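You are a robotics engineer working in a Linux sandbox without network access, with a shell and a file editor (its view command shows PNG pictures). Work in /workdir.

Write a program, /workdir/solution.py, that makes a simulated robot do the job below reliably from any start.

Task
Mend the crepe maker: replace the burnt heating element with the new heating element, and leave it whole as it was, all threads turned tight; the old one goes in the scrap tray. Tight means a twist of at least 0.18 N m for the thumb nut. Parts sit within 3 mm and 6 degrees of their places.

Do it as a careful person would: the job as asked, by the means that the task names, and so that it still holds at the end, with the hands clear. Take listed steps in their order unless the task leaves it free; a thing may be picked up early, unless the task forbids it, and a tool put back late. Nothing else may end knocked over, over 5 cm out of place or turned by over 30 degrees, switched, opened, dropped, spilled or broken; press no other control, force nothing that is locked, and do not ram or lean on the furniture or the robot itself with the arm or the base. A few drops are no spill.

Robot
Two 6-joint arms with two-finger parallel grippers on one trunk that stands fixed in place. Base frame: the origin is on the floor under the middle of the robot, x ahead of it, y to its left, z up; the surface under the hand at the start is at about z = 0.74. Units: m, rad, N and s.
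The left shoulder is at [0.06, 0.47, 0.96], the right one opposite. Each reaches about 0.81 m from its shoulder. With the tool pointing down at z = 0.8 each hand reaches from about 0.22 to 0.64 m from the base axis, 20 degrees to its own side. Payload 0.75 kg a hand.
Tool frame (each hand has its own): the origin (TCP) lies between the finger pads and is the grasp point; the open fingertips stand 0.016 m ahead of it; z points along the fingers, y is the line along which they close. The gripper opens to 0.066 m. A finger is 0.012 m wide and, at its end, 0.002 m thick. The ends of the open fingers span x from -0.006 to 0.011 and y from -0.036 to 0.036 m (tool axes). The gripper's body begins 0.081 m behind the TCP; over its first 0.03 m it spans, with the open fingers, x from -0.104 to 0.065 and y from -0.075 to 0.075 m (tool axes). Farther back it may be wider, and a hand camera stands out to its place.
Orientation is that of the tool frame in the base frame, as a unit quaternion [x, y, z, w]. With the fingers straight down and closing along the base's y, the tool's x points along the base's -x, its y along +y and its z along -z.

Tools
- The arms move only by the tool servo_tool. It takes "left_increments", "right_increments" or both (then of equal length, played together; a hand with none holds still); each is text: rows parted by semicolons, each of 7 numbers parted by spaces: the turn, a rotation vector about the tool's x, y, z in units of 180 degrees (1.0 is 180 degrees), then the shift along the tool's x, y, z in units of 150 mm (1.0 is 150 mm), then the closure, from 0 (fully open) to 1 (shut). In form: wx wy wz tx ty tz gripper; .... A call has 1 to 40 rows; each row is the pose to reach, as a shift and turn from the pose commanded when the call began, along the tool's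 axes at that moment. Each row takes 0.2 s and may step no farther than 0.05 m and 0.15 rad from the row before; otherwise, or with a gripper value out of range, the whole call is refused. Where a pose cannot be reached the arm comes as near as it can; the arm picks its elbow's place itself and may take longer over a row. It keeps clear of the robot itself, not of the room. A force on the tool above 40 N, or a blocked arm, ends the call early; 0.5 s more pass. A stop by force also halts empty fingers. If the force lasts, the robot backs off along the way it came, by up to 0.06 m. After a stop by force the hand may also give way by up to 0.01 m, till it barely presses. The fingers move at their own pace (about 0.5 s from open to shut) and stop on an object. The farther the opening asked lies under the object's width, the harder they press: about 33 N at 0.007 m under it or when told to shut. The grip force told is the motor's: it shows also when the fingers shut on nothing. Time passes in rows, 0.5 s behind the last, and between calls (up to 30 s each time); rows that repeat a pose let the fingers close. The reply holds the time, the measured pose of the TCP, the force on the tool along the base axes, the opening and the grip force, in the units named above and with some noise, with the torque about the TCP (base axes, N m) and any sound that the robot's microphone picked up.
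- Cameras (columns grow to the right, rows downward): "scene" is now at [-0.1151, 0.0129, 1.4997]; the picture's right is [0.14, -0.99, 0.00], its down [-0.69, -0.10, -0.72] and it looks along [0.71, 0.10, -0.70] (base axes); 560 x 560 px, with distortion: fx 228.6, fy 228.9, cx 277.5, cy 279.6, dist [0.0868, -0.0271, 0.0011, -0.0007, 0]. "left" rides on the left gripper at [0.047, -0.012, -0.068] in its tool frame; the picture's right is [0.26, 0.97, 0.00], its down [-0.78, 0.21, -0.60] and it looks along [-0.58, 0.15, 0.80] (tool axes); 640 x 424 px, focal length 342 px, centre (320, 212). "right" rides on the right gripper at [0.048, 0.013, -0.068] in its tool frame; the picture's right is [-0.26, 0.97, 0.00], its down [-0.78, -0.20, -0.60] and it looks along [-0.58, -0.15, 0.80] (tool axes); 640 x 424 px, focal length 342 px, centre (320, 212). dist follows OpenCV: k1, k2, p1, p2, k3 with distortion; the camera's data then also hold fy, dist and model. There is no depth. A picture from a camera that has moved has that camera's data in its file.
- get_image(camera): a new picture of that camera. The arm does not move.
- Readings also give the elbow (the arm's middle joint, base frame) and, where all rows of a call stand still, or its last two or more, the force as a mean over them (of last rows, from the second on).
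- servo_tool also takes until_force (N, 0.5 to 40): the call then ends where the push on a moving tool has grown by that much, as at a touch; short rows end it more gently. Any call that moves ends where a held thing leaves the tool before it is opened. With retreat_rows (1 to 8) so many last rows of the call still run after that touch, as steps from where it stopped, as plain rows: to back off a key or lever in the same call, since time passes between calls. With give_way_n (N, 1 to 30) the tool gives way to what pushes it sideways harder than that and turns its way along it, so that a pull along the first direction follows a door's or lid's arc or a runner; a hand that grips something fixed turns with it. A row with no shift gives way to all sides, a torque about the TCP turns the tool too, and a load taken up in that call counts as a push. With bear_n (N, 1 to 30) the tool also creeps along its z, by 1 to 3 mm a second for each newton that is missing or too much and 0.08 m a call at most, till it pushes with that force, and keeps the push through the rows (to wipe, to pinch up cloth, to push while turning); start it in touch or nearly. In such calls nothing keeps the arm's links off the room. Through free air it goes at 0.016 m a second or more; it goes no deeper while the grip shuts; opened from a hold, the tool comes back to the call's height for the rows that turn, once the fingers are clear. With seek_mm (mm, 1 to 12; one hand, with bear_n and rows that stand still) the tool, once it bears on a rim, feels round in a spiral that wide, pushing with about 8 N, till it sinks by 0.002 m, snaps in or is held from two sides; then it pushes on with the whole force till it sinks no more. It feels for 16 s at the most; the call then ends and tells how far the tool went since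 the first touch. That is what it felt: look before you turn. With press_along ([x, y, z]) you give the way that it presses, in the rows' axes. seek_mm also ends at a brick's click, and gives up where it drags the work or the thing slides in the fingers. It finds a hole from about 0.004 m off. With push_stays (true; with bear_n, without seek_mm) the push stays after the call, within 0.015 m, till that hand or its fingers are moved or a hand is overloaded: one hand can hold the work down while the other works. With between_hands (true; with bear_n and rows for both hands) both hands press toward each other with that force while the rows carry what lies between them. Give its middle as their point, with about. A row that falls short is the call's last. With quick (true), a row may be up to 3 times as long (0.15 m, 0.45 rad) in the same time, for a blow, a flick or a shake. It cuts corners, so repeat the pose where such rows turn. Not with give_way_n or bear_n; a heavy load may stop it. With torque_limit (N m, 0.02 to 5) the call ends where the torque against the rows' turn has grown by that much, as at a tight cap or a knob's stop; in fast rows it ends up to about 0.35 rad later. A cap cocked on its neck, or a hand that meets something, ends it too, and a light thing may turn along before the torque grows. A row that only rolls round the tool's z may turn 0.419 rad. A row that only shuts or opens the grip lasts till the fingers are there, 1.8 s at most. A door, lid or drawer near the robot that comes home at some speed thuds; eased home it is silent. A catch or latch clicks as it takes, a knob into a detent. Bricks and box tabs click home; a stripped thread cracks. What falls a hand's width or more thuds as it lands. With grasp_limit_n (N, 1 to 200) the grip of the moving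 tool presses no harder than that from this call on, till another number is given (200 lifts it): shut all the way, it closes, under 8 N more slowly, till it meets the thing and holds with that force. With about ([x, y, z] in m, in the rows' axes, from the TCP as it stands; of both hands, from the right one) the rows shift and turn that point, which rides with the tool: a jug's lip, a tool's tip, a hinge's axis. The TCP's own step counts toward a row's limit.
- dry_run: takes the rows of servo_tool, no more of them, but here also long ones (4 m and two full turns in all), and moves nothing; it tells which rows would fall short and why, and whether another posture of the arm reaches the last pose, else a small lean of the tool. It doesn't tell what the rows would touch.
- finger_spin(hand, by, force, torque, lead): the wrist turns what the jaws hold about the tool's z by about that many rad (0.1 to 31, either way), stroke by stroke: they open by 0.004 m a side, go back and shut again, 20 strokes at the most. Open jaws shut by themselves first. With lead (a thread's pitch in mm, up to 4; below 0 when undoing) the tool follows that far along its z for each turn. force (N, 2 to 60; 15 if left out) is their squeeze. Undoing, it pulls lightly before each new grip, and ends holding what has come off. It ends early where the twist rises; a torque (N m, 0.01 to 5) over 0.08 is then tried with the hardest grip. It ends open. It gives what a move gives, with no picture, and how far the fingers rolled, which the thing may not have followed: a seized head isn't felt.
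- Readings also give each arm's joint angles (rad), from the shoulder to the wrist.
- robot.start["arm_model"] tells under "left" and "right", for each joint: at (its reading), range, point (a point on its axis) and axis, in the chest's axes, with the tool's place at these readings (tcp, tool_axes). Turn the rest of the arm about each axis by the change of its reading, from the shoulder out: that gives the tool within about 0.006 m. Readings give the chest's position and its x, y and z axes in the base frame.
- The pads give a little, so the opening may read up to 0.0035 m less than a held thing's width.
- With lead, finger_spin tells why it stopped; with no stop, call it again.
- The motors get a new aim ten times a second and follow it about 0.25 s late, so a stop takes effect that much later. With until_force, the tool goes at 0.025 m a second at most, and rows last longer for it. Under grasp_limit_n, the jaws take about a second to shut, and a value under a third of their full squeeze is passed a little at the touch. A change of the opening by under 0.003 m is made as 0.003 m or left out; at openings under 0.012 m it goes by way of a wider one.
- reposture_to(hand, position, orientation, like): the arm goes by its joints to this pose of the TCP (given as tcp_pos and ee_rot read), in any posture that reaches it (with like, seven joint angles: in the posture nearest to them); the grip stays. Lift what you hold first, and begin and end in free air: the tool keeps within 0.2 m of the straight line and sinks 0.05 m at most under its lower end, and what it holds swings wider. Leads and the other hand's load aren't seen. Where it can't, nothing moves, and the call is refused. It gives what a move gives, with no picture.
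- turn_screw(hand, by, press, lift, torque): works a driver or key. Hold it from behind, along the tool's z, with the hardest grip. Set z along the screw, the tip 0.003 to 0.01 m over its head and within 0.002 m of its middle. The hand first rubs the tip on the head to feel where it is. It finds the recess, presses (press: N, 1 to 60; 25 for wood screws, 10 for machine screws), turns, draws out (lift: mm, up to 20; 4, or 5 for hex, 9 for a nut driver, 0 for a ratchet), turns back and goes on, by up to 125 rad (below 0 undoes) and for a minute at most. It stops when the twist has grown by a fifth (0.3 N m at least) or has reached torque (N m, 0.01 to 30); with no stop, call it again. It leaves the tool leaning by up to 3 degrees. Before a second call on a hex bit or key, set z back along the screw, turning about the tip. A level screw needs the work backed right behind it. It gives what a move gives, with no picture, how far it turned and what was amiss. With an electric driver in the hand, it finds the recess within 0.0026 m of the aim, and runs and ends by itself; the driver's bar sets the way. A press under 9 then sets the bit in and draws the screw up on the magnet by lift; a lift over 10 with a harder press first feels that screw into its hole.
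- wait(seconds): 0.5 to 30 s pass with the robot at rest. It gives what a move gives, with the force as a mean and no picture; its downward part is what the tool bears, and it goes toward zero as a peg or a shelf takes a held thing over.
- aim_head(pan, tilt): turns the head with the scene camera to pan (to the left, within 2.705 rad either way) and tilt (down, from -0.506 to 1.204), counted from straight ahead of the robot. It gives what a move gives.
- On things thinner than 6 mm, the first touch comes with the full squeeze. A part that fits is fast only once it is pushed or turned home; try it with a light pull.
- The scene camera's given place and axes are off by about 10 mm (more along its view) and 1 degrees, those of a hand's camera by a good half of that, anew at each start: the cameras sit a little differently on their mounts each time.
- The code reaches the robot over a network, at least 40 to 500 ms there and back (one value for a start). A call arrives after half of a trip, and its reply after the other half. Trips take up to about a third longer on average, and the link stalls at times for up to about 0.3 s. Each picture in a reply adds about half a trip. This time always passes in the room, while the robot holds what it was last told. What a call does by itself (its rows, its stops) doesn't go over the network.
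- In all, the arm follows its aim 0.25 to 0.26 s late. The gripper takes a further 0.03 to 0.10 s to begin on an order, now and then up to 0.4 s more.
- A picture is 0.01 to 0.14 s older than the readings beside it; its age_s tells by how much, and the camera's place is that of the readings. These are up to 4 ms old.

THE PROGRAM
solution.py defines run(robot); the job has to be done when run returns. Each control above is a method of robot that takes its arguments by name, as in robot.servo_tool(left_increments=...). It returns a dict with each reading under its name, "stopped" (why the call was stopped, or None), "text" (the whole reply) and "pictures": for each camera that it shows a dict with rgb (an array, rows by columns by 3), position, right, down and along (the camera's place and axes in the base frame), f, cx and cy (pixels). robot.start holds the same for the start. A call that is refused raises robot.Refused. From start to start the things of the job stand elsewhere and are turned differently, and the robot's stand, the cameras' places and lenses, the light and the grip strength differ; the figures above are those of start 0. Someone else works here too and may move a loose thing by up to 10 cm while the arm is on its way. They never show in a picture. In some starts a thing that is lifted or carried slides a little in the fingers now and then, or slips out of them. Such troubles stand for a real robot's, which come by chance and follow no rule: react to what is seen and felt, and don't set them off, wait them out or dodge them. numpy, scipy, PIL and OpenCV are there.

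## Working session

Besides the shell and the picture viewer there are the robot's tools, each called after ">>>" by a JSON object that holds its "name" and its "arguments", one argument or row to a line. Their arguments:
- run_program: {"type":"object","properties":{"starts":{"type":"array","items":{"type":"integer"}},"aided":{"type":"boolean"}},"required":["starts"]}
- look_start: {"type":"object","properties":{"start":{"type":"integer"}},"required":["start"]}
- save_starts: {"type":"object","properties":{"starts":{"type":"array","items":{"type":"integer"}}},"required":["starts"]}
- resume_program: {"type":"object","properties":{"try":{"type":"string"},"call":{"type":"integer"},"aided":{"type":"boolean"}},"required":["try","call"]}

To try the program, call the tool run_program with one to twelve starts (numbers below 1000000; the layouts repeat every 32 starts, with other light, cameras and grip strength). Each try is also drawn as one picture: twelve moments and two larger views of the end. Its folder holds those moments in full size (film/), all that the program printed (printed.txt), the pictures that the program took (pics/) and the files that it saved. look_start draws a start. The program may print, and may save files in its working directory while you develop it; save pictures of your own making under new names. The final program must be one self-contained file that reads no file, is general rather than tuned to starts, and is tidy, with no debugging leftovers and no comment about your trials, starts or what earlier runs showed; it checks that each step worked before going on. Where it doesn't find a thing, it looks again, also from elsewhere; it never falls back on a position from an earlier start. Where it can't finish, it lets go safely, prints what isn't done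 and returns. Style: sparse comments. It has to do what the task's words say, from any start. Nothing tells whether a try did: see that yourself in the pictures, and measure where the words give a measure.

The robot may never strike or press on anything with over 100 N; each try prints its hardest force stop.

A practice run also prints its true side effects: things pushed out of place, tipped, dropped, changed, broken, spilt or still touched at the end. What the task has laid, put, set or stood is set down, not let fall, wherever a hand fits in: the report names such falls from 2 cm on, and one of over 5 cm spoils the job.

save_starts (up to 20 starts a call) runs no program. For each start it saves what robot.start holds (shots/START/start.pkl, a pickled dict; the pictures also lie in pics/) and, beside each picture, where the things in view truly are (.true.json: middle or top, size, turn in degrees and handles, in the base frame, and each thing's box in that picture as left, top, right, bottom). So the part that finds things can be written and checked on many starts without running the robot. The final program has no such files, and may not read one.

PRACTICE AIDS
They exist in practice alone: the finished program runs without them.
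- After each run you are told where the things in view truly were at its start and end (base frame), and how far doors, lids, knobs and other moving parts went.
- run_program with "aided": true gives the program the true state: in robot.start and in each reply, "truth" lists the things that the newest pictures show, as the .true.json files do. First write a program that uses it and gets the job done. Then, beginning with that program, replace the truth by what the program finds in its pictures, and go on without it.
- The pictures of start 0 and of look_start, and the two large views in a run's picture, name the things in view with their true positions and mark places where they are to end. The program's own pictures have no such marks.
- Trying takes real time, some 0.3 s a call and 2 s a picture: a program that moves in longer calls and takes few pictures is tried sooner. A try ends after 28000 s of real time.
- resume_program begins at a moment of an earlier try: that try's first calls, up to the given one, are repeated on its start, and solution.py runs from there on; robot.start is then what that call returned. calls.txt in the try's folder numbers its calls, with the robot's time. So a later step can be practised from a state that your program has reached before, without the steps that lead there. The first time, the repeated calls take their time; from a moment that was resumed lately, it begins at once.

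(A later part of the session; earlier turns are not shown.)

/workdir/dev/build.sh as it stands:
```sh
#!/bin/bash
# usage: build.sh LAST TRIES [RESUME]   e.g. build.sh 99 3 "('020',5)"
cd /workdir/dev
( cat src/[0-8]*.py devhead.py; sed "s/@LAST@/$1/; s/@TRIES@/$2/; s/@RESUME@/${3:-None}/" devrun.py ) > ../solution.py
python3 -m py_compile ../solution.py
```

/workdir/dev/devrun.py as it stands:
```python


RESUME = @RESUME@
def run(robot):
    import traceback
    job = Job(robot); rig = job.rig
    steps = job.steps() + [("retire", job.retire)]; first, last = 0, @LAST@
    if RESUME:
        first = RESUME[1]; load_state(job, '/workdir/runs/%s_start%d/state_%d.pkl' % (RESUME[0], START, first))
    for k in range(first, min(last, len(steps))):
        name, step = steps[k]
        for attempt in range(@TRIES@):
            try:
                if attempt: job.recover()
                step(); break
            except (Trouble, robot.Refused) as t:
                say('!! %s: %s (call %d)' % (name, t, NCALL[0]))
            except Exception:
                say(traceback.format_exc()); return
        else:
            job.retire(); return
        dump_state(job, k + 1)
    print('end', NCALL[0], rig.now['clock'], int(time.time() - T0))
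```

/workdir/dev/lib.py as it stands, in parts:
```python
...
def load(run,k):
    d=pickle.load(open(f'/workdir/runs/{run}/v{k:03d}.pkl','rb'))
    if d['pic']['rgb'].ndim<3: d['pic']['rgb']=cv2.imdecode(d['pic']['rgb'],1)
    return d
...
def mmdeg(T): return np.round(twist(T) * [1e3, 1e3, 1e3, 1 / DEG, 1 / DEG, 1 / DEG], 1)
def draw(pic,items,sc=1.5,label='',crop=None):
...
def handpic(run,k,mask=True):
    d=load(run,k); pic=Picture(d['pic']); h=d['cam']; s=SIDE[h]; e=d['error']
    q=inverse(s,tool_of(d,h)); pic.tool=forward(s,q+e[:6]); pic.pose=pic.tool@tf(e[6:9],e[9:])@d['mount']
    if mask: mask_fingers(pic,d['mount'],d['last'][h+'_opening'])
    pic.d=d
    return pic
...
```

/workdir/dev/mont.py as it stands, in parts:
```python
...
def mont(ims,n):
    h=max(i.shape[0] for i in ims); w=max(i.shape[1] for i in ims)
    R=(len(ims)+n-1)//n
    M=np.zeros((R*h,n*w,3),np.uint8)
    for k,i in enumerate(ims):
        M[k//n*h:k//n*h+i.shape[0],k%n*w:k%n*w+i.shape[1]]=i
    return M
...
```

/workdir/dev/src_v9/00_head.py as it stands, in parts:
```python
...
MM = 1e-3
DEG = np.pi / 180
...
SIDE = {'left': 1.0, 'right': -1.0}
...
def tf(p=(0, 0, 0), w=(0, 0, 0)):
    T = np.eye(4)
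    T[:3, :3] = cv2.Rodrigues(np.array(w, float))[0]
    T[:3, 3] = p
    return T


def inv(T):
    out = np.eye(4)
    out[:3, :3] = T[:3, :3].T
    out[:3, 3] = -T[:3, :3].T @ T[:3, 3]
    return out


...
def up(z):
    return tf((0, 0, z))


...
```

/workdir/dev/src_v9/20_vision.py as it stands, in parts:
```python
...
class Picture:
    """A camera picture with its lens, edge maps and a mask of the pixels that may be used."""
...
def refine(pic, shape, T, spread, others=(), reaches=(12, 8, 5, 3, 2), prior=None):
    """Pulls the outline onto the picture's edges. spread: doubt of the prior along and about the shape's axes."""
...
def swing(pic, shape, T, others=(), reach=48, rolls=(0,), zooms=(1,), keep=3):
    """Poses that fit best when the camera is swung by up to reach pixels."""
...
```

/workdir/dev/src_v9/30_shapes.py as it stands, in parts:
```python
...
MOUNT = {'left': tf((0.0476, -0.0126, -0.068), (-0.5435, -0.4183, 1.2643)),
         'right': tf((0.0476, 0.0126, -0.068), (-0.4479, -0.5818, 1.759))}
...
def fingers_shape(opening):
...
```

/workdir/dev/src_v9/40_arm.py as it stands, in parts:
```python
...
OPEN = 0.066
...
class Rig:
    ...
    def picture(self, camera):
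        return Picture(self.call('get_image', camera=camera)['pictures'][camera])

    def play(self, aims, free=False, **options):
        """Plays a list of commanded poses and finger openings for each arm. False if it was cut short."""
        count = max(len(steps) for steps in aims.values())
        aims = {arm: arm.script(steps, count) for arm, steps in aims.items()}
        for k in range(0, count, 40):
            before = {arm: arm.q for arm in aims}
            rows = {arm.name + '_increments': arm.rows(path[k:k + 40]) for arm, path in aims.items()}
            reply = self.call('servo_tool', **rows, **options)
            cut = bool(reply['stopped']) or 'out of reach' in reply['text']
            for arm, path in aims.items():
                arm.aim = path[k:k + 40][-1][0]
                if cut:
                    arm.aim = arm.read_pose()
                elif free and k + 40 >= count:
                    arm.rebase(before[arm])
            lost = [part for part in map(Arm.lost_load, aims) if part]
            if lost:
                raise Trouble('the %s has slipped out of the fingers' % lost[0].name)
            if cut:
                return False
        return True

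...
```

View /workdir/runs/023_start242/film.png

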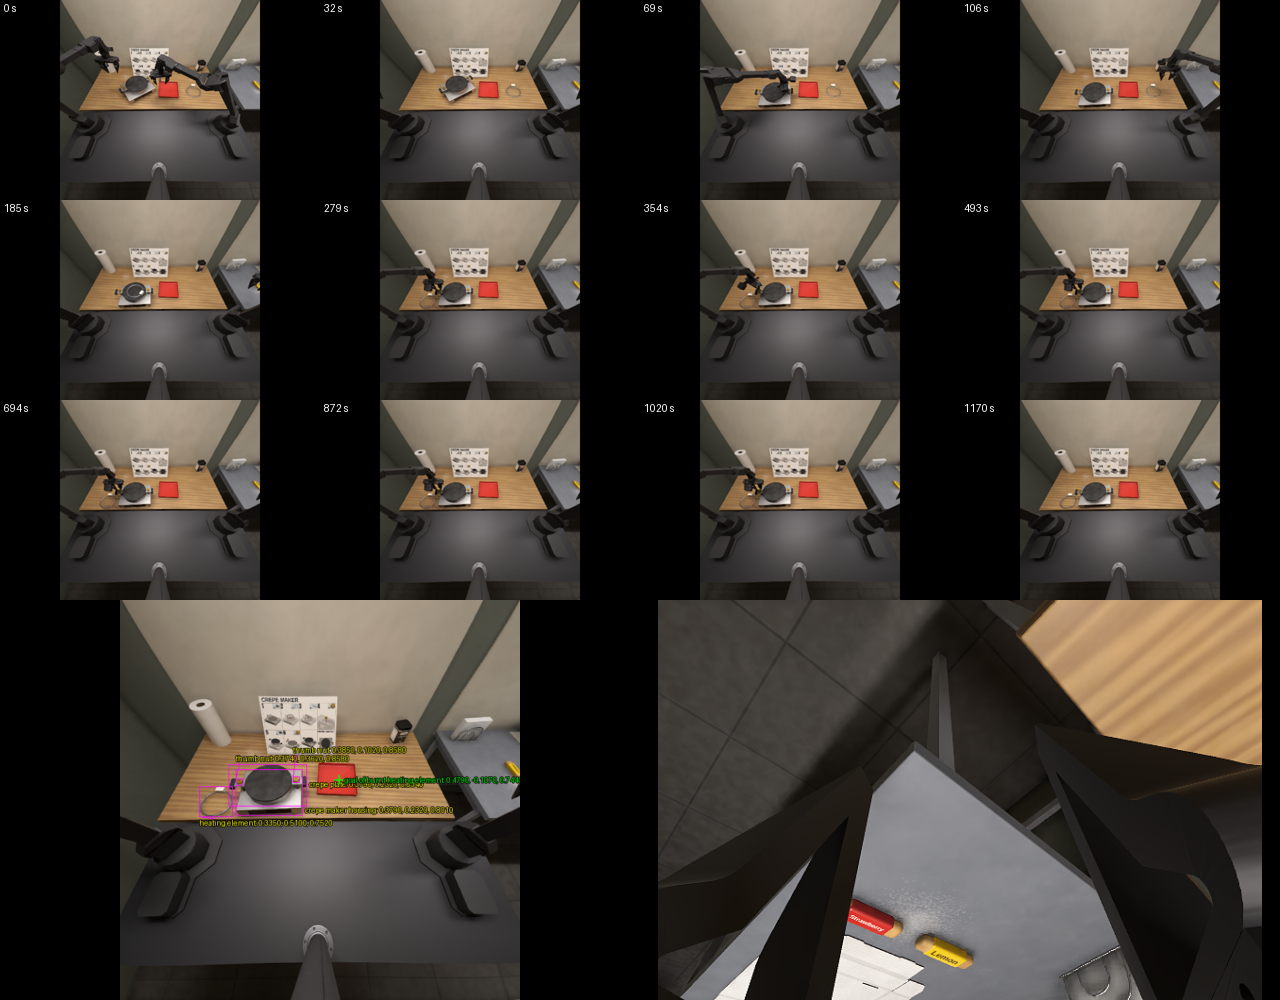

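```bash
cd /workdir/runs/023_start242; ls pics/*.png | sed -n 36,60p | tr '\n' ' '; cat pics/$(ls pics | grep json | sed -n 42p); cat /workdir/dev/mont.py
```

```text
pics/125_left.png pics/128_left.png pics/131_left.png pics/133_left.png pics/137_left.png pics/140_left.png pics/144_left.png pics/148_left.png pics/152_left.png pics/156_left.png pics/162_left.png pics/165_left.png pics/170_left.png pics/173_left.png pics/181_left.png pics/183_left.png pics/186_left.png pics/188_left.png pics/190_left.png pics/193_left.png pics/195_left.png pics/197_left.png pics/201_left.png pics/204_left.png pics/209_left.png {"position": [0.4224, 0.3804, 0.9579], "right": [0.2646, -0.9641, 0.0239], "down": [-0.7955, -0.2041, 0.5705], "along": [-0.5451, -0.1699, -0.821], "f": 342.2, "cx": 320.0, "cy": 212.0, "age_s": 0.106}import sys,cv2,numpy as np
def mont(ims,n):
    h=max(i.shape[0] for i in ims); w=max(i.shape[1] for i in ims)
    R=(len(ims)+n-1)//n
    M=np.zeros((R*h,n*w,3),np.uint8)
    for k,i in enumerate(ims):
        M[k//n*h:k//n*h+i.shape[0],k%n*w:k%n*w+i.shape[1]]=i
    return M
if __name__=='__main__':
    out=sys.argv[1]; n=int(sys.argv[2]); sc=float(sys.argv[3])
    ims=[]
    for f in sys.argv[4:]:
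        i=cv2.imread(f); i=cv2.resize(i,None,fx=sc,fy=sc,interpolation=cv2.INTER_AREA if sc<1 else cv2.INTER_CUBIC)
        cv2.putText(i,f.split('/')[-1][:-4],(3,12),0,0.45,(0,255,255),1); ims.append(i)
    cv2.imwrite(out,mont(ims,n))
```

```bash
cd /workdir/runs/023_start242/pics; python3 /workdir/dev/mont.py /tmp/a.png 3 0.75 $(ls *_left.png | sed -n 22,33p); cd /workdir/dev; ./build.sh 4 1; grep -a -A42 'STATE 3' ../runs/020_start218/log.txt | cut -c1-170
```

```text
STATE 3 call 74 rt 516
parks {'plate': [355.0, -275.0, -90.0], 'burnt element': [670.0, 355.0, -90.0], 'clamp bar': [370.0, 460.0, -90.0], 'left thumb nut': [475.0, 445.0, -90.0], 'right thumb 
#75 178.9 servo_ left=24 L[447.3 298.5 903.8] F[0.8, -0.7, 3.4] T[-0.04, 0.08, 0.1] op 39.8/0   rt528
#76 pic 25 left
maker 0.84 488 12 [ 0.2 -0.3  0.  -0.1 -0.   0.1] [ 0.2 -0.1  0.2 -0.2 -0.2  0.1]
spot left thumb nut 0.95 143 [-0.1  0.1  0.   0.3 -0.3 -0. ]
#77 181.3 servo_ left=3 L[447.2 295.8 875. ] F[-2.3, 0.3, 2.1] T[0.06, 0.06, 0.06] op 39.8/0   rt534
#78 pic 26 left
spot left thumb nut 0.94 148 [ 0.2  0.5  0.2  0.5 -0.6 -0. ]
risen 0.2
#79 189.4 servo_ left=31 L[450.6 299.  875.3] F[-2.1, 0.9, -2.0] T[0.02, -0.05, 0.07] op 40.3/0   rt569
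#80 pic 27 left
spot left thumb nut 0.92 147 [-0.1  0.7 -0.2  0.5 -0.3  0. ]
#81 191.0 servo_ left=1 L[448.  297.5 874.8] F[8.2, -2.9, -1.2] T[0.02, 0.06, 0.09] op 40.3/0   rt574
risen 0.7
#82 198.4 servo_ left=31 L[451.6 299.4 876. ] F[-0.2, -0.6, 0.4] T[-0.01, 0.09, 0.14] op 39.6/0   rt601
#83 pic 28 left
spot left thumb nut 0.91 146 [ 0.  -0.6  0.2  0.2 -0.1  0. ]
#84 199.8 servo_ left=1 L[448.2 298.4 875.2] F[7.6, -2.6, -2.3] T[-0.04, 0.08, 0.08] op 39.6/0   rt605
risen 1.8
#85 207.2 servo_ left=31 L[450.9 299.3 876.2] F[1.0, 0.1, -0.5] T[-0.06, -0.05, 0.11] op 39.8/0   rt634
#86 pic 29 left
spot left thumb nut 0.93 148 [ 0.1 -0.1 -0.3  0.2  0.1 -0. ]
#87 208.7 servo_ left=1 L[447.7 298.8 875.8] F[7.8, -3.4, -1.4] T[0.04, 0.02, 0.06] op 39.8/0   rt638
risen 2.3
#88 216.3 servo_ left=31 L[450.1 299.8 876.8] F[-4.2, 1.6, -0.5] T[-0.08, -0.05, 0.13] op 40.3/0   rt662
#89 pic 30 left
spot left thumb nut 0.95 150 [ 0.  -0.   0.2  0.5 -0.4 -0. ]
#90 217.8 servo_ left=1 L[447.3 298.1 876.9] F[7.8, -3.2, -1.7] T[0.08, 0.08, 0.1] op 40.3/0   rt666
risen 3.3
#91 225.2 servo_ left=31 L[450.2 299.1 878.3] F[2.8, -1.1, -0.1] T[-0.02, 0.03, 0.1] op 39.8/0   rt688
#92 pic 31 left
spot left thumb nut 0.96 152 [-0.  -0.9 -0.1  0.  -0.3 -0. ]
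#93 226.8 servo_ left=1 L[446.3 299.4 879.2] F[7.0, -2.4, -0.8] T[0.12, 0.04, 0.06] op 39.8/0   rt693
risen 4.0
#94 234.1 servo_ left=31 L[450.8 299.2 881.1] F[3.4, -0.8, -1.1] T[-0.04, 0.07, 0.09] op 39.8/0   rt720
#95 pic 32 left
spot left thumb nut 0.96 154 [-0.3 -0.7  0.3  0.3 -0.1  0. ]
#96 235.7 servo_ left=1 L[445.9 299.3 879.4] F[7.2, -2.9, -0.9] T[0.04, 0.04, 0.07] op 39.8/0   rt724
risen 5.2
#97 239.8 servo_ left=16 L[446.6 301.2 880.4] F[2.2, -0.2, 3.4] T[-0.01, 0.23, -0.09] op 26.4/33   rt750
#98 240.8 servo_ left=1 L[445.7 301.6 884.4] F[0.1, -0.2, -4.5] T[0.02, -0.07, -0.03] op 26.4/33   rt758
** lift 6 [0.1, -0.2, -4.5]
```

View /tmp/a.png

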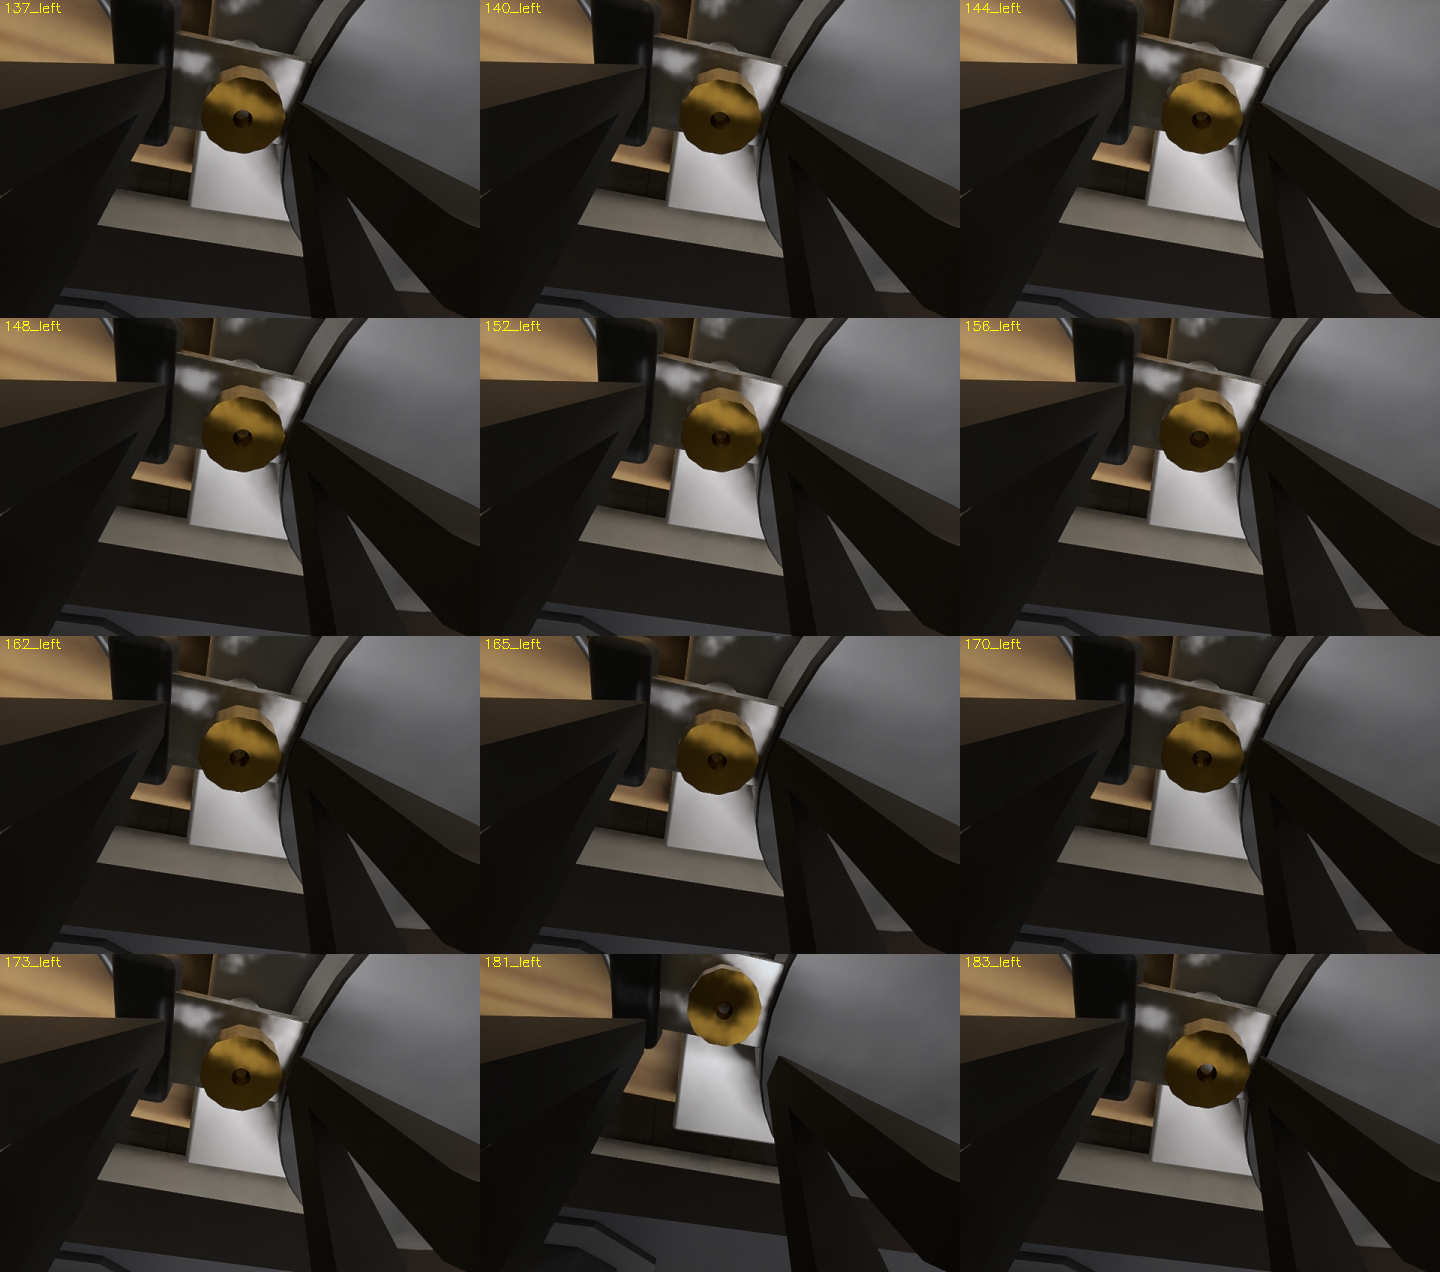

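```bash
cd /workdir/dev; cat > t35.py <<'EOF'
from lib import *
def raw(run,name):
    d=json.load(open(f'/workdir/runs/{run}/pics/{name}.json')); d['rgb']=cv2.imread(f'/workdir/runs/{run}/pics/{name}.png')[...,::-1]; return d
def mount(run,names,side='left'):
    prior, spread = inv(MOUNT[side]), np.array([4 * MM] * 3 + [0.4 * DEG] * 3); stiff = np.diag(spread ** -2); ims=[]
    for opening,n in zip((OPEN,.036),names):
        pic,shape=Picture(raw(run,n)),fingers_shape(opening)
        starts = swing(pic, shape, prior, zooms=(0.88, 0.94, 1, 1.06, 1.12), keep=8) if opening == OPEN else [prior]
        fit = max((refine(pic, shape, T, stiff, prior=prior) for T in starts), key=lambda f: f.count)
        print(run,n,'%.2f'%fit.share,mmdeg(MOUNT[side]@fit.T)); prior, stiff = fit.T, stiff + fit.info
        ims.append(draw(pic,[(shape,fit.T,(0,255,0))],1,n))
    return inv(prior),ims
if __name__=='__main__':
    run='023_start242'; print(sorted(os.listdir(f'/workdir/runs/{run}/pics'))[6:20:2])
    m,ims=mount(run,['004_left','009_left'])
    pic=Picture(raw(run,'144_left')); ims.append(draw(pic,[(fingers_shape(.04),inv(m),(0,255,0))],1,'144'))
    p=handpic('020_start218',27); ims.append(draw(p,[(fingers_shape(.04),inv(p.d['mount']),(0,255,0))],1,'218'))
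    cv2.imwrite('/tmp/a.png',mont(ims,2))
EOF
python3 t35.py
```

```text
['004_left.json', '009_left.json', '014_left.json', '019_right.json', '021_right.json', '025_scene.json', '028_left.json']
023_start242 004_left 0.57 [ 8.2 -1.4  2.9 -0.1 -0.1  0.2]
023_start242 009_left 0.10 [ 8.2 -1.4  2.9 -0.1 -0.1  0.2]
```

View /tmp/a.png

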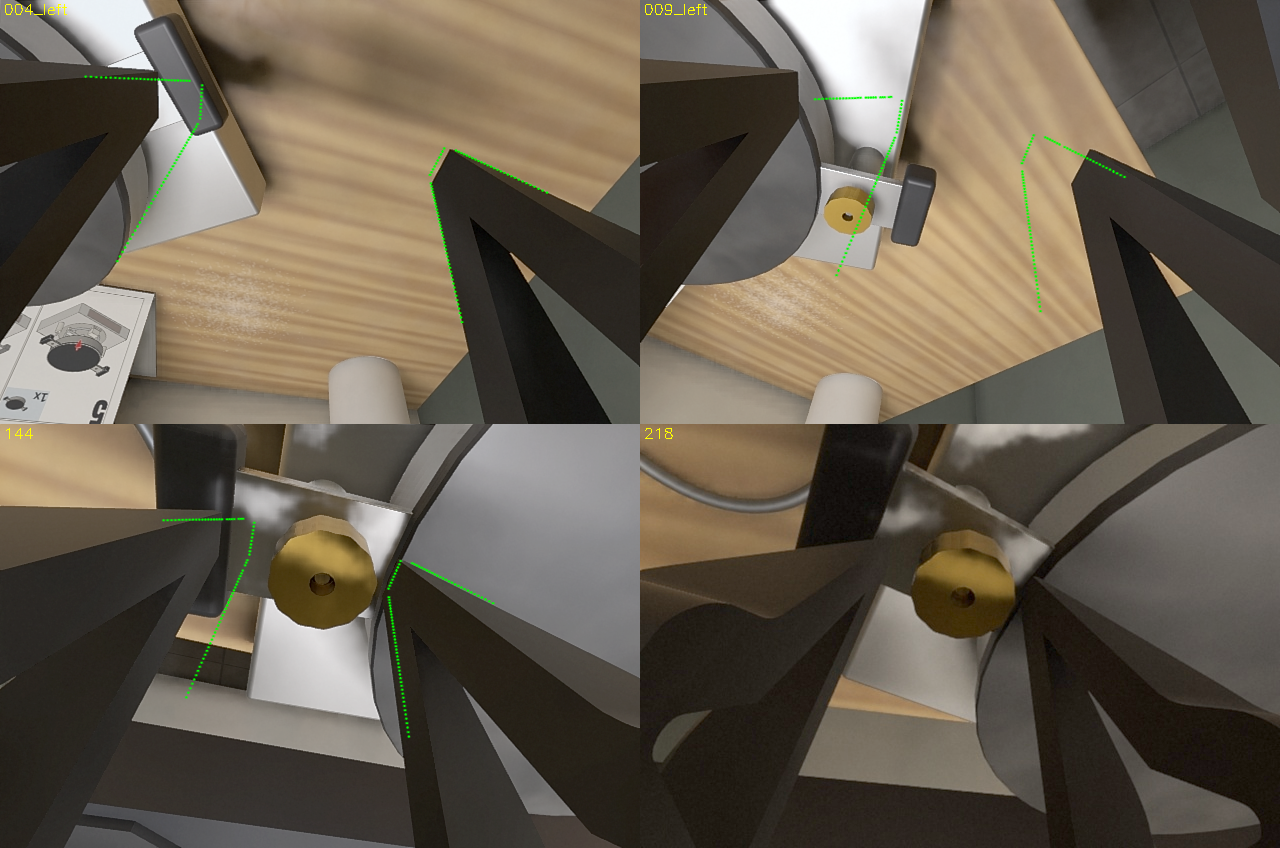

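>>> {"name": "save_starts", "arguments": {
  "starts": [242,1001,1002,1003,1004,1005,1006,1007,1008,1009,1010,1011,1012,1013,1014,1015,1016,1017,1018,1019]
}}

```text
shots/242: start.pkl, pics/000_scene.true.json, pics/000_right.true.json, pics/000_left.true.json
shots/1001: start.pkl, pics/000_scene.true.json, pics/000_right.true.json, pics/000_left.true.json
shots/1002: start.pkl, pics/000_scene.true.json, pics/000_right.true.json, pics/000_left.true.json
shots/1003: start.pkl, pics/000_scene.true.json, pics/000_right.true.json, pics/000_left.true.json
shots/1004: start.pkl, pics/000_scene.true.json, pics/000_right.true.json, pics/000_left.true.json
shots/1005: start.pkl, pics/000_scene.true.json, pics/000_right.true.json, pics/000_left.true.json
shots/1006: start.pkl, pics/000_scene.true.json, pics/000_right.true.json, pics/000_left.true.json
shots/1007: start.pkl, pics/000_scene.true.json, pics/000_right.true.json, pics/000_left.true.json
shots/1008: start.pkl, pics/000_scene.true.json, pics/000_right.true.json, pics/000_left.true.json
shots/1009: start.pkl, pics/000_scene.true.json, pics/000_right.true.json, pics/000_left.true.json
shots/1010: start.pkl, pics/000_scene.true.json, pics/000_right.true.json, pics/000_left.true.json
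shots/1011: start.pkl, pics/000_scene.true.json, pics/000_right.true.json, pics/000_left.true.json
shots/1012: start.pkl, pics/000_scene.true.json, pics/000_right.true.json, pics/000_left.true.json
shots/1013: start.pkl, pics/000_scene.true.json, pics/000_right.true.json, pics/000_left.true.json
shots/1014: start.pkl, pics/000_scene.true.json, pics/000_right.true.json, pics/000_left.true.json
shots/1015: start.pkl, pics/000_scene.true.json, pics/000_right.true.json, pics/000_left.true.json
shots/1016: start.pkl, pics/000_scene.true.json, pics/000_right.true.json, pics/000_left.true.json
shots/1017: start.pkl, pics/000_scene.true.json, pics/000_right.true.json, pics/000_left.true.json
shots/1018: start.pkl, pics/000_scene.true.json, pics/000_right.true.json, pics/000_left.true.json
shots/1019: start.pkl, pics/000_scene.true.json, pics/000_right.true.json, pics/000_left.true.json
```

>>> {"name": "save_starts", "arguments": {
  "starts": [1020,1021,1022,1023,1024,1025,1026,1027,1028,1029,1030,1031,1032,1033,1034,1035,1036,1037,1038,1039]
}}

```text
shots/1020: start.pkl, pics/000_scene.true.json, pics/000_right.true.json, pics/000_left.true.json
shots/1021: start.pkl, pics/000_scene.true.json, pics/000_right.true.json, pics/000_left.true.json
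shots/1022: start.pkl, pics/000_scene.true.json, pics/000_right.true.json, pics/000_left.true.json
shots/1023: start.pkl, pics/000_scene.true.json, pics/000_right.true.json, pics/000_left.true.json
shots/1024: start.pkl, pics/000_scene.true.json, pics/000_right.true.json, pics/000_left.true.json
shots/1025: start.pkl, pics/000_scene.true.json, pics/000_right.true.json, pics/000_left.true.json
shots/1026: start.pkl, pics/000_scene.true.json, pics/000_right.true.json, pics/000_left.true.json
shots/1027: start.pkl, pics/000_scene.true.json, pics/000_right.true.json, pics/000_left.true.json
shots/1028: start.pkl, pics/000_scene.true.json, pics/000_right.true.json, pics/000_left.true.json
shots/1029: start.pkl, pics/000_scene.true.json, pics/000_right.true.json, pics/000_left.true.json
shots/1030: start.pkl, pics/000_scene.true.json, pics/000_right.true.json, pics/000_left.true.json
shots/1031: start.pkl, pics/000_scene.true.json, pics/000_right.true.json, pics/000_left.true.json
shots/1032: start.pkl, pics/000_scene.true.json, pics/000_right.true.json, pics/000_left.true.json
shots/1033: start.pkl, pics/000_scene.true.json, pics/000_right.true.json, pics/000_left.true.json
shots/1034: start.pkl, pics/000_scene.true.json, pics/000_right.true.json, pics/000_left.true.json
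shots/1035: start.pkl, pics/000_scene.true.json, pics/000_right.true.json, pics/000_left.true.json
shots/1036: start.pkl, pics/000_scene.true.json, pics/000_right.true.json, pics/000_left.true.json
shots/1037: start.pkl, pics/000_scene.true.json, pics/000_right.true.json, pics/000_left.true.json
shots/1038: start.pkl, pics/000_scene.true.json, pics/000_right.true.json, pics/000_left.true.json
shots/1039: start.pkl, pics/000_scene.true.json, pics/000_right.true.json, pics/000_left.true.json
```

>>> {"name": "save_starts", "arguments": {
  "starts": [1040,1041,1042,1043,1044,1045,1046,1047,1048,1049,1050,1051,1052,1053,1054,1055,1056,1057,1058,1059]
}}

```text
shots/1040: start.pkl, pics/000_scene.true.json, pics/000_right.true.json, pics/000_left.true.json
shots/1041: start.pkl, pics/000_scene.true.json, pics/000_right.true.json, pics/000_left.true.json
shots/1042: start.pkl, pics/000_scene.true.json, pics/000_right.true.json, pics/000_left.true.json
shots/1043: start.pkl, pics/000_scene.true.json, pics/000_right.true.json, pics/000_left.true.json
shots/1044: start.pkl, pics/000_scene.true.json, pics/000_right.true.json, pics/000_left.true.json
shots/1045: start.pkl, pics/000_scene.true.json, pics/000_right.true.json, pics/000_left.true.json
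shots/1046: start.pkl, pics/000_scene.true.json, pics/000_right.true.json, pics/000_left.true.json
shots/1047: start.pkl, pics/000_scene.true.json, pics/000_right.true.json, pics/000_left.true.json
shots/1048: start.pkl, pics/000_scene.true.json, pics/000_right.true.json, pics/000_left.true.json
shots/1049: start.pkl, pics/000_scene.true.json, pics/000_right.true.json, pics/000_left.true.json
shots/1050: start.pkl, pics/000_scene.true.json, pics/000_right.true.json, pics/000_left.true.json
shots/1051: start.pkl, pics/000_scene.true.json, pics/000_right.true.json, pics/000_left.true.json
shots/1052: start.pkl, pics/000_scene.true.json, pics/000_right.true.json, pics/000_left.true.json
shots/1053: start.pkl, pics/000_scene.true.json, pics/000_right.true.json, pics/000_left.true.json
shots/1054: start.pkl, pics/000_scene.true.json, pics/000_right.true.json, pics/000_left.true.json
shots/1055: start.pkl, pics/000_scene.true.json, pics/000_right.true.json, pics/000_left.true.json
shots/1056: start.pkl, pics/000_scene.true.json, pics/000_right.true.json, pics/000_left.true.json
shots/1057: start.pkl, pics/000_scene.true.json, pics/000_right.true.json, pics/000_left.true.json
shots/1058: start.pkl, pics/000_scene.true.json, pics/000_right.true.json, pics/000_left.true.json
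shots/1059: start.pkl, pics/000_scene.true.json, pics/000_right.true.json, pics/000_left.true.json
```

```bash
ls /workdir/shots | wc -l; cd /workdir/runs; grep -ah '^mount' */log.txt | awk '{print $2}' | sort | uniq -c | head -30; cat 023_start237/printed.txt; tail -130 023_start237/calls.txt | tr '\n' ';' | sed 's/servo_tool/s/g; s/get_image/P/g'
```

```text
92
      1 0.60
      1 0.62
      1 0.64
      1 0.72
      1 0.89
      1 0.90
      2 0.91
      4 0.94
      9 0.95
     10 0.96
     13 0.97
     14 0.98
     72 0.99
    160 1.00
put the clamp bar back: the clamp bar is not down in its seat
screw the right thumb nut tight: the right thumb nut has slipped out of the fingers
lay the burnt element in the scrap tray: a move was cut short (out of reach)
lay the burnt element in the scrap tray: the burnt element has slipped out of the fingers
lay the burnt element in the scrap tray: a move was cut short (out of reach)
lay the burnt element in the scrap tray: a move was cut short (out of reach)
lay the burnt element in the scrap tray: a move was cut short (out of reach)
lay the burnt element in the scrap tray: a move was cut short (out of reach)
Not done: lay the burnt element in the scrap tray; slide the maker back
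612 1336.5 s s;613 1343.2 s s;614 1344.3 s s;615 1345.4 s s;616 1349.2 s s;617 1349.5 s P;618 1351.9 s s;619 1360.4 s s;620 1365.5 s s;621 1365.8 s P;622 1373.0 s s;623 1377.4 s s;624 1377.8 s P;625 1380.6 s s;626 1381.7 s s;627 1382.8 s s;628 1384.8 s s;629 1386.4 s s;630 1386.8 s P;631 1395.0 s s;632 1396.3 s s;633 1397.9 s s;634 1398.2 s P;635 1407.0 s s;636 1407.4 s P;637 1409.5 s s;638 1410.8 s s;639 1412.5 s s;640 1412.9 s P;641 1417.9 s s;642 1423.0 s s;643 1423.3 s P;644 1430.5 s s;645 1435.0 s s;646 1435.4 s P;647 1438.2 s s;648 1439.4 s s;649 1441.5 s s;650 1442.7 s s;651 1445.6 s s;652 1449.3 s s;653 1454.4 s s;654 1454.8 s P;655 1461.3 s s;656 1464.1 s s;657 1464.5 s P;658 1476.2 s s;659 1476.5 s P;660 1486.6 s s;661 1487.0 s P;662 1490.1 s s;663 1491.2 s s;664 1492.4 s s;665 1494.0 s s;666 1494.4 s P;667 1502.7 s s;668 1503.9 s s;669 1505.4 s s;670 1505.8 s P;671 1514.6 s s;672 1514.9 s P;673 1516.9 s s;674 1518.5 s s;675 1520.2 s s;676 1520.6 s P;677 1525.7 s s;678 1530.9 s s;679 1531.3 s P;680 1538.5 s s;681 1543.0 s s;682 1543.3 s P;683 1546.1 s s;684 1547.3 s s;685 1548.5 s s;686 1550.0 s s;687 1550.4 s P;688 1558.8 s s;689 1560.0 s s;690 1561.4 s s;691 1561.8 s P;692 1570.6 s s;693 1570.9 s P;694 1573.0 s s;695 1575.1 s s;696 1576.7 s s;697 1577.0 s P;698 1582.0 s s;699 1587.0 s s;700 1587.3 s P;701 1594.6 s s;702 1599.0 s s;703 1599.4 s P;704 1602.4 s s;705 1603.5 s s;706 1604.8 s s;707 1606.3 s s;708 1606.6 s P;709 1615.1 s s;710 1616.3 s s;711 1617.8 s s;712 1618.2 s P;713 1626.8 s s;714 1627.2 s P;715 1629.6 s s;716 1631.7 s s;717 1633.3 s s;718 1633.7 s P;719 1638.7 s s;720 1644.0 s s;721 1644.4 s P;722 1651.7 s s;723 1656.2 s s;724 1656.5 s P;725 1659.4 s s;726 1660.5 s s;727 1661.5 s s;728 1663.3 s s;729 1664.9 s s;730 1665.3 s P;731 1673.7 s s;732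 1675.0 s s;733 1676.5 s s;734 1677.0 s P;735 1685.7 s s;736 1686.0 s P;737 1687.9 s s;738 1690.0 s s;739 1691.7 s s;740 1692.1 s P;741 1697.1 s s;
```

```bash
cd /workdir/dev; cat > t36.py <<'EOF'
from lib import *
from multiprocessing import Pool
def old(pic,side):
    prior, spread = inv(MOUNT[side]), np.array([4 * MM] * 3 + [0.4 * DEG] * 3); stiff = np.diag(spread ** -2); shape=fingers_shape(OPEN)
    starts = swing(pic, shape, prior, zooms=(0.88, 0.94, 1, 1.06, 1.12), keep=8)
    return max((refine(pic, shape, T, stiff, prior=prior) for T in starts), key=lambda f: f.count)
def wide(pic,side,size=0.022,blur=5,keep=8):
    prior, spread = inv(MOUNT[side]), np.array([6 * MM] * 3 + [0.4 * DEG] * 3); stiff = np.diag(spread ** -2); shape=fingers_shape(OPEN)
    starts=[T for z in np.arange(-.021,.0211,.003) for T in swing(pic,shape,up(z)@prior,reach=80,keep=1)]
    return max((refine(pic, shape, T, stiff, prior=prior) for T in starts), key=lambda f: f.count)
def one(a):
    s,side=a; st=pickle.load(open(f'/workdir/shots/{s}/start.pkl','rb')); raw=st['pictures'][side]; pic=Picture(raw)
    T=tf(st[side+'_tcp_pos'],Rotation.from_quat(st[side+'_ee_rot']).as_rotvec())
    given=inv(MOUNT[side])@inv(T)@pic.pose
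    t=time.time(); a=old(pic,side); t1=time.time(); b=wide(pic,side); t2=time.time()
    return s,side,raw['f'],mmdeg(given),a.share,mmdeg(MOUNT[side]@a.T),b.share,mmdeg(MOUNT[side]@b.T),t1-t,t2-t1
if __name__=='__main__':
    R=Pool(2).map(one,[(s,h) for s in sorted(map(int,os.listdir('/workdir/shots'))) for h in SIDE]); pickle.dump(R,open('/tmp/R.pkl','wb'))
    for r in R:
        if r[4]<.9 or r[6]<.9 or np.abs(r[7][:3]).max()>9: print(r[0],r[1],r[2],r[3],'old %.2f'%r[4],r[5],'wide %.2f'%r[6],r[7])
    print(np.std([r[3] for r in R],0),np.std([r[7] for r in R if r[6]>.85],0),np.mean([r[7] for r in R if r[6]>.85],0),np.mean([r[8:] for r in R],0), np.std([r[2] for r in R]))
EOF
OMP_NUM_THREADS=1 python3 t36.py
```

```text
0 right 342.2 [-0.3 -0.1  0.2  0.   0.   0. ] old 0.77 [ 6.8  2.1 -9.5  0.1 -0.1 -0.9] wide 0.99 [  7.8   3.6 -12.7  -0.1   0.1  -0.4]
12 left 342.2 [ 0.5  0.9  0.3 -0.   0.   0.1] old 1.00 [  6.3   2.5 -10.8  -0.1   0.2  -0.4] wide 1.00 [  6.3   2.5 -10.8  -0.1   0.2  -0.4]
13 left 342.2 [-0.8  0.3  0.1 -0.1 -0.1  0.2] old 1.00 [ 0.3 -1.9 -9.1  0.4 -0.5  0.3] wide 1.00 [ 0.3 -1.9 -9.1  0.4 -0.5  0.3]
14 left 342.2 [-0.9 -0.7 -0.8  0.  -0.  -0. ] old 0.99 [  9.9   0.4 -11.5  -0.   -0.3  -0.1] wide 0.99 [  9.9   0.4 -11.5  -0.   -0.3  -0.1]
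14 right 342.2 [-0.2  0.1  0.6 -0.1 -0.1 -0.1] old 0.99 [-9.1 -1.3 -0.7  0.2 -0.3  0. ] wide 0.99 [-9.1 -1.3 -0.7  0.2 -0.3  0. ]
20 left 342.2 [ 1.2  0.9  0.6 -0.1 -0.   0. ] old 0.99 [-9.5 -2.   9.7 -0.   0.   0. ] wide 0.99 [-9.5 -2.   9.7 -0.   0.  -0. ]
21 right 342.2 [ 0.3  0.3  0.4 -0.1  0.1 -0. ] old 0.99 [  6.6  -1.8 -10.4  -0.1  -0.1  -0.8] wide 0.99 [  6.6  -1.8 -10.5  -0.1  -0.1  -0.8]
23 right 342.2 [-0.1  0.4  0.3 -0.1  0.  -0. ] old 0.99 [ 9.5  2.5 -6.4 -0.8  0.3 -0.3] wide 0.99 [ 9.5  2.5 -6.4 -0.8  0.3 -0.3]
24 right 342.2 [ 0.3 -0.1 -0.1 -0.1 -0.  -0.1] old 1.00 [-10.6   3.8   5.3  -0.    0.2  -0.1] wide 1.00 [-10.6   3.8   5.3   0.    0.2  -0. ]
25 right 342.2 [-0.1 -0.  -0.  -0.1  0.1  0.2] old 1.00 [  2.1  -2.  -12.    0.3  -0.4  -0.7] wide 1.00 [  2.1  -2.  -12.    0.3  -0.4  -0.7]
30 left 342.2 [-1.  -0.4  2.9  0.1 -0.  -0.1] old 1.00 [-6.5 -8.  13.5 -0.3  0.1  0.3] wide 1.00 [-6.5 -8.  13.5 -0.3  0.1  0.3]
242 left 342.2 [ 1.4  0.1  0.2 -0.   0.   0. ] old 0.54 [ 9.6 -3.2 -1.4 -0.1  0.  -0.1] wide 1.00 [ 12.9  -6.9 -10.4  -0.2  -0.1   0.3]
1001 left 342.2 [ 1.6  0.2  0.2 -0.1 -0.   0.1] old 1.00 [10.4 -1.  -5.   0.1  0.  -0.2] wide 1.00 [10.4 -1.  -5.   0.1  0.  -0.2]
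1002 left 342.2 [-1.3  0.5  0.2  0.   0.2  0. ] old 1.00 [ 1.2  3.6 10.1  0.2  0.5 -0.3] wide 1.00 [ 1.2  3.6 10.1  0.2  0.5 -0.3]
1013 right 342.2 [-0.5  0.1  0.1  0.   0.1  0. ] old 0.99 [-0.4 -0.3 -9.5 -0.   0.3  0.1] wide 0.99 [-0.4 -0.3 -9.5 -0.   0.3  0.1]
1018 left 342.2 [-0.4 -0.5 -0.7  0.   0.1  0.1] old 0.99 [-10.4   9.6  -0.8  -0.    0.3  -0.4] wide 0.99 [-10.4   9.6  -0.8  -0.    0.3  -0.4]
1018 right 342.2 [ 0.1  0.4  0.2 -0.   0.   0.1] old 0.72 [  4.    1.7 -12.3   0.2  -0.3  -0.5] wide 0.99 [  4.9   3.1 -15.1   0.2  -0.2   0.1]
1019 left 342.2 [-1.3 -0.4 -0.3  0.  -0.2 -0.1] old 1.00 [-2.2  5.1  9.1  0.2 -0.1 -0.1] wide 1.00 [-2.2  5.1  9.1  0.2 -0.1 -0.1]
1024 right 342.2 [-0.3 -0.1  0.1 -0.   0.   0.1] old 1.00 [-5.   1.2 12.6  0.2 -0.1 -0.4] wide 1.00 [-5.   1.2 12.6  0.2 -0.1 -0.4]
1032 right 342.2 [-0.4 -5.8  0.4  0.   0.   0. ] old 1.00 [11.8  3.5 -5.   0.  -0.3 -0.4] wide 1.00 [11.8  3.5 -5.   0.  -0.3 -0.4]
1033 left 342.2 [-0.4  1.   0.2  0.2  0.   0.1] old 1.00 [-3.2  6.9 11.6 -0.5  0.1 -0.1] wide 1.00 [-3.2  6.9 11.6 -0.5  0.1 -0.1]
1036 left 342.2 [ 0.9  0.5  0.6 -0.  -0.   0. ] old 0.99 [-3.1  3.  10.8 -0.2  0.3  0.3] wide 0.99 [-3.1  3.  10.8 -0.2  0.3  0.3]
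1038 left 342.2 [-0.3  0.9  0.4 -0.1 -0.  -0. ] old 1.00 [-12.8  -2.7   7.6  -0.2   0.1   0.5] wide 1.00 [-12.8  -2.7   7.6  -0.2   0.1   0.5]
1046 right 342.2 [-0.2 -0.4 -0.2 -0.2  0.1  0. ] old 0.98 [ 5.4  0.8 -9.9 -0.3  0.5  0. ] wide 0.98 [ 5.4  0.8 -9.9 -0.3  0.5  0. ]
1052 left 342.2 [-0.  -0.5 -0.4 -0.  -0.  -0.1] old 0.97 [ 2.4 12.9  5.7  0.   0.1  0.1] wide 0.97 [ 2.4 12.9  5.7  0.   0.1  0.1]
1053 left 342.2 [ 1.2 -0.3 -0.1 -0.1 -0.  -0. ] old 1.00 [-12.9   0.2   5.7   0.1   0.    0.3] wide 1.00 [-12.9   0.2   5.7   0.1   0.    0.3]
[0.6501 0.6808 0.4558 0.0736 0.0702 0.0816] [4.648  3.7747 5.2059 0.2723 0.2404 0.3341] [ 0.3745  0.2641 -0.2598 -0.0266  0.0179 -0.0071] [0.3738 0.2223] 1.1368683772161603e-13
```

```bash
cd /workdir/runs/023_start237/pics; ls *.png | tail -42 | tr '\n' ' '; python3 /workdir/dev/mont.py /tmp/a.png 4 0.55 $(ls *.png | tail -42 | head -20)
```

```text
651_left.png 656_left.png 658_left.png 660_left.png 662_left.png 664_left.png 668_left.png 674_left.png 679_right.png 682_left.png 688_left.png 692_left.png 694_left.png 698_left.png 701_right.png 705_left.png 713_right.png 716_left.png 718_left.png 720_left.png 725_left.png 729_left.png 732_left.png 736_left.png 739_right.png 742_left.png 747_left.png 751_left.png 753_left.png 757_left.png 760_right.png 764_left.png 769_left.png 773_left.png 775_left.png 779_left.png 782_right.png 785_left.png 791_left.png 795_left.png 798_left.png 802_left.png 
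```

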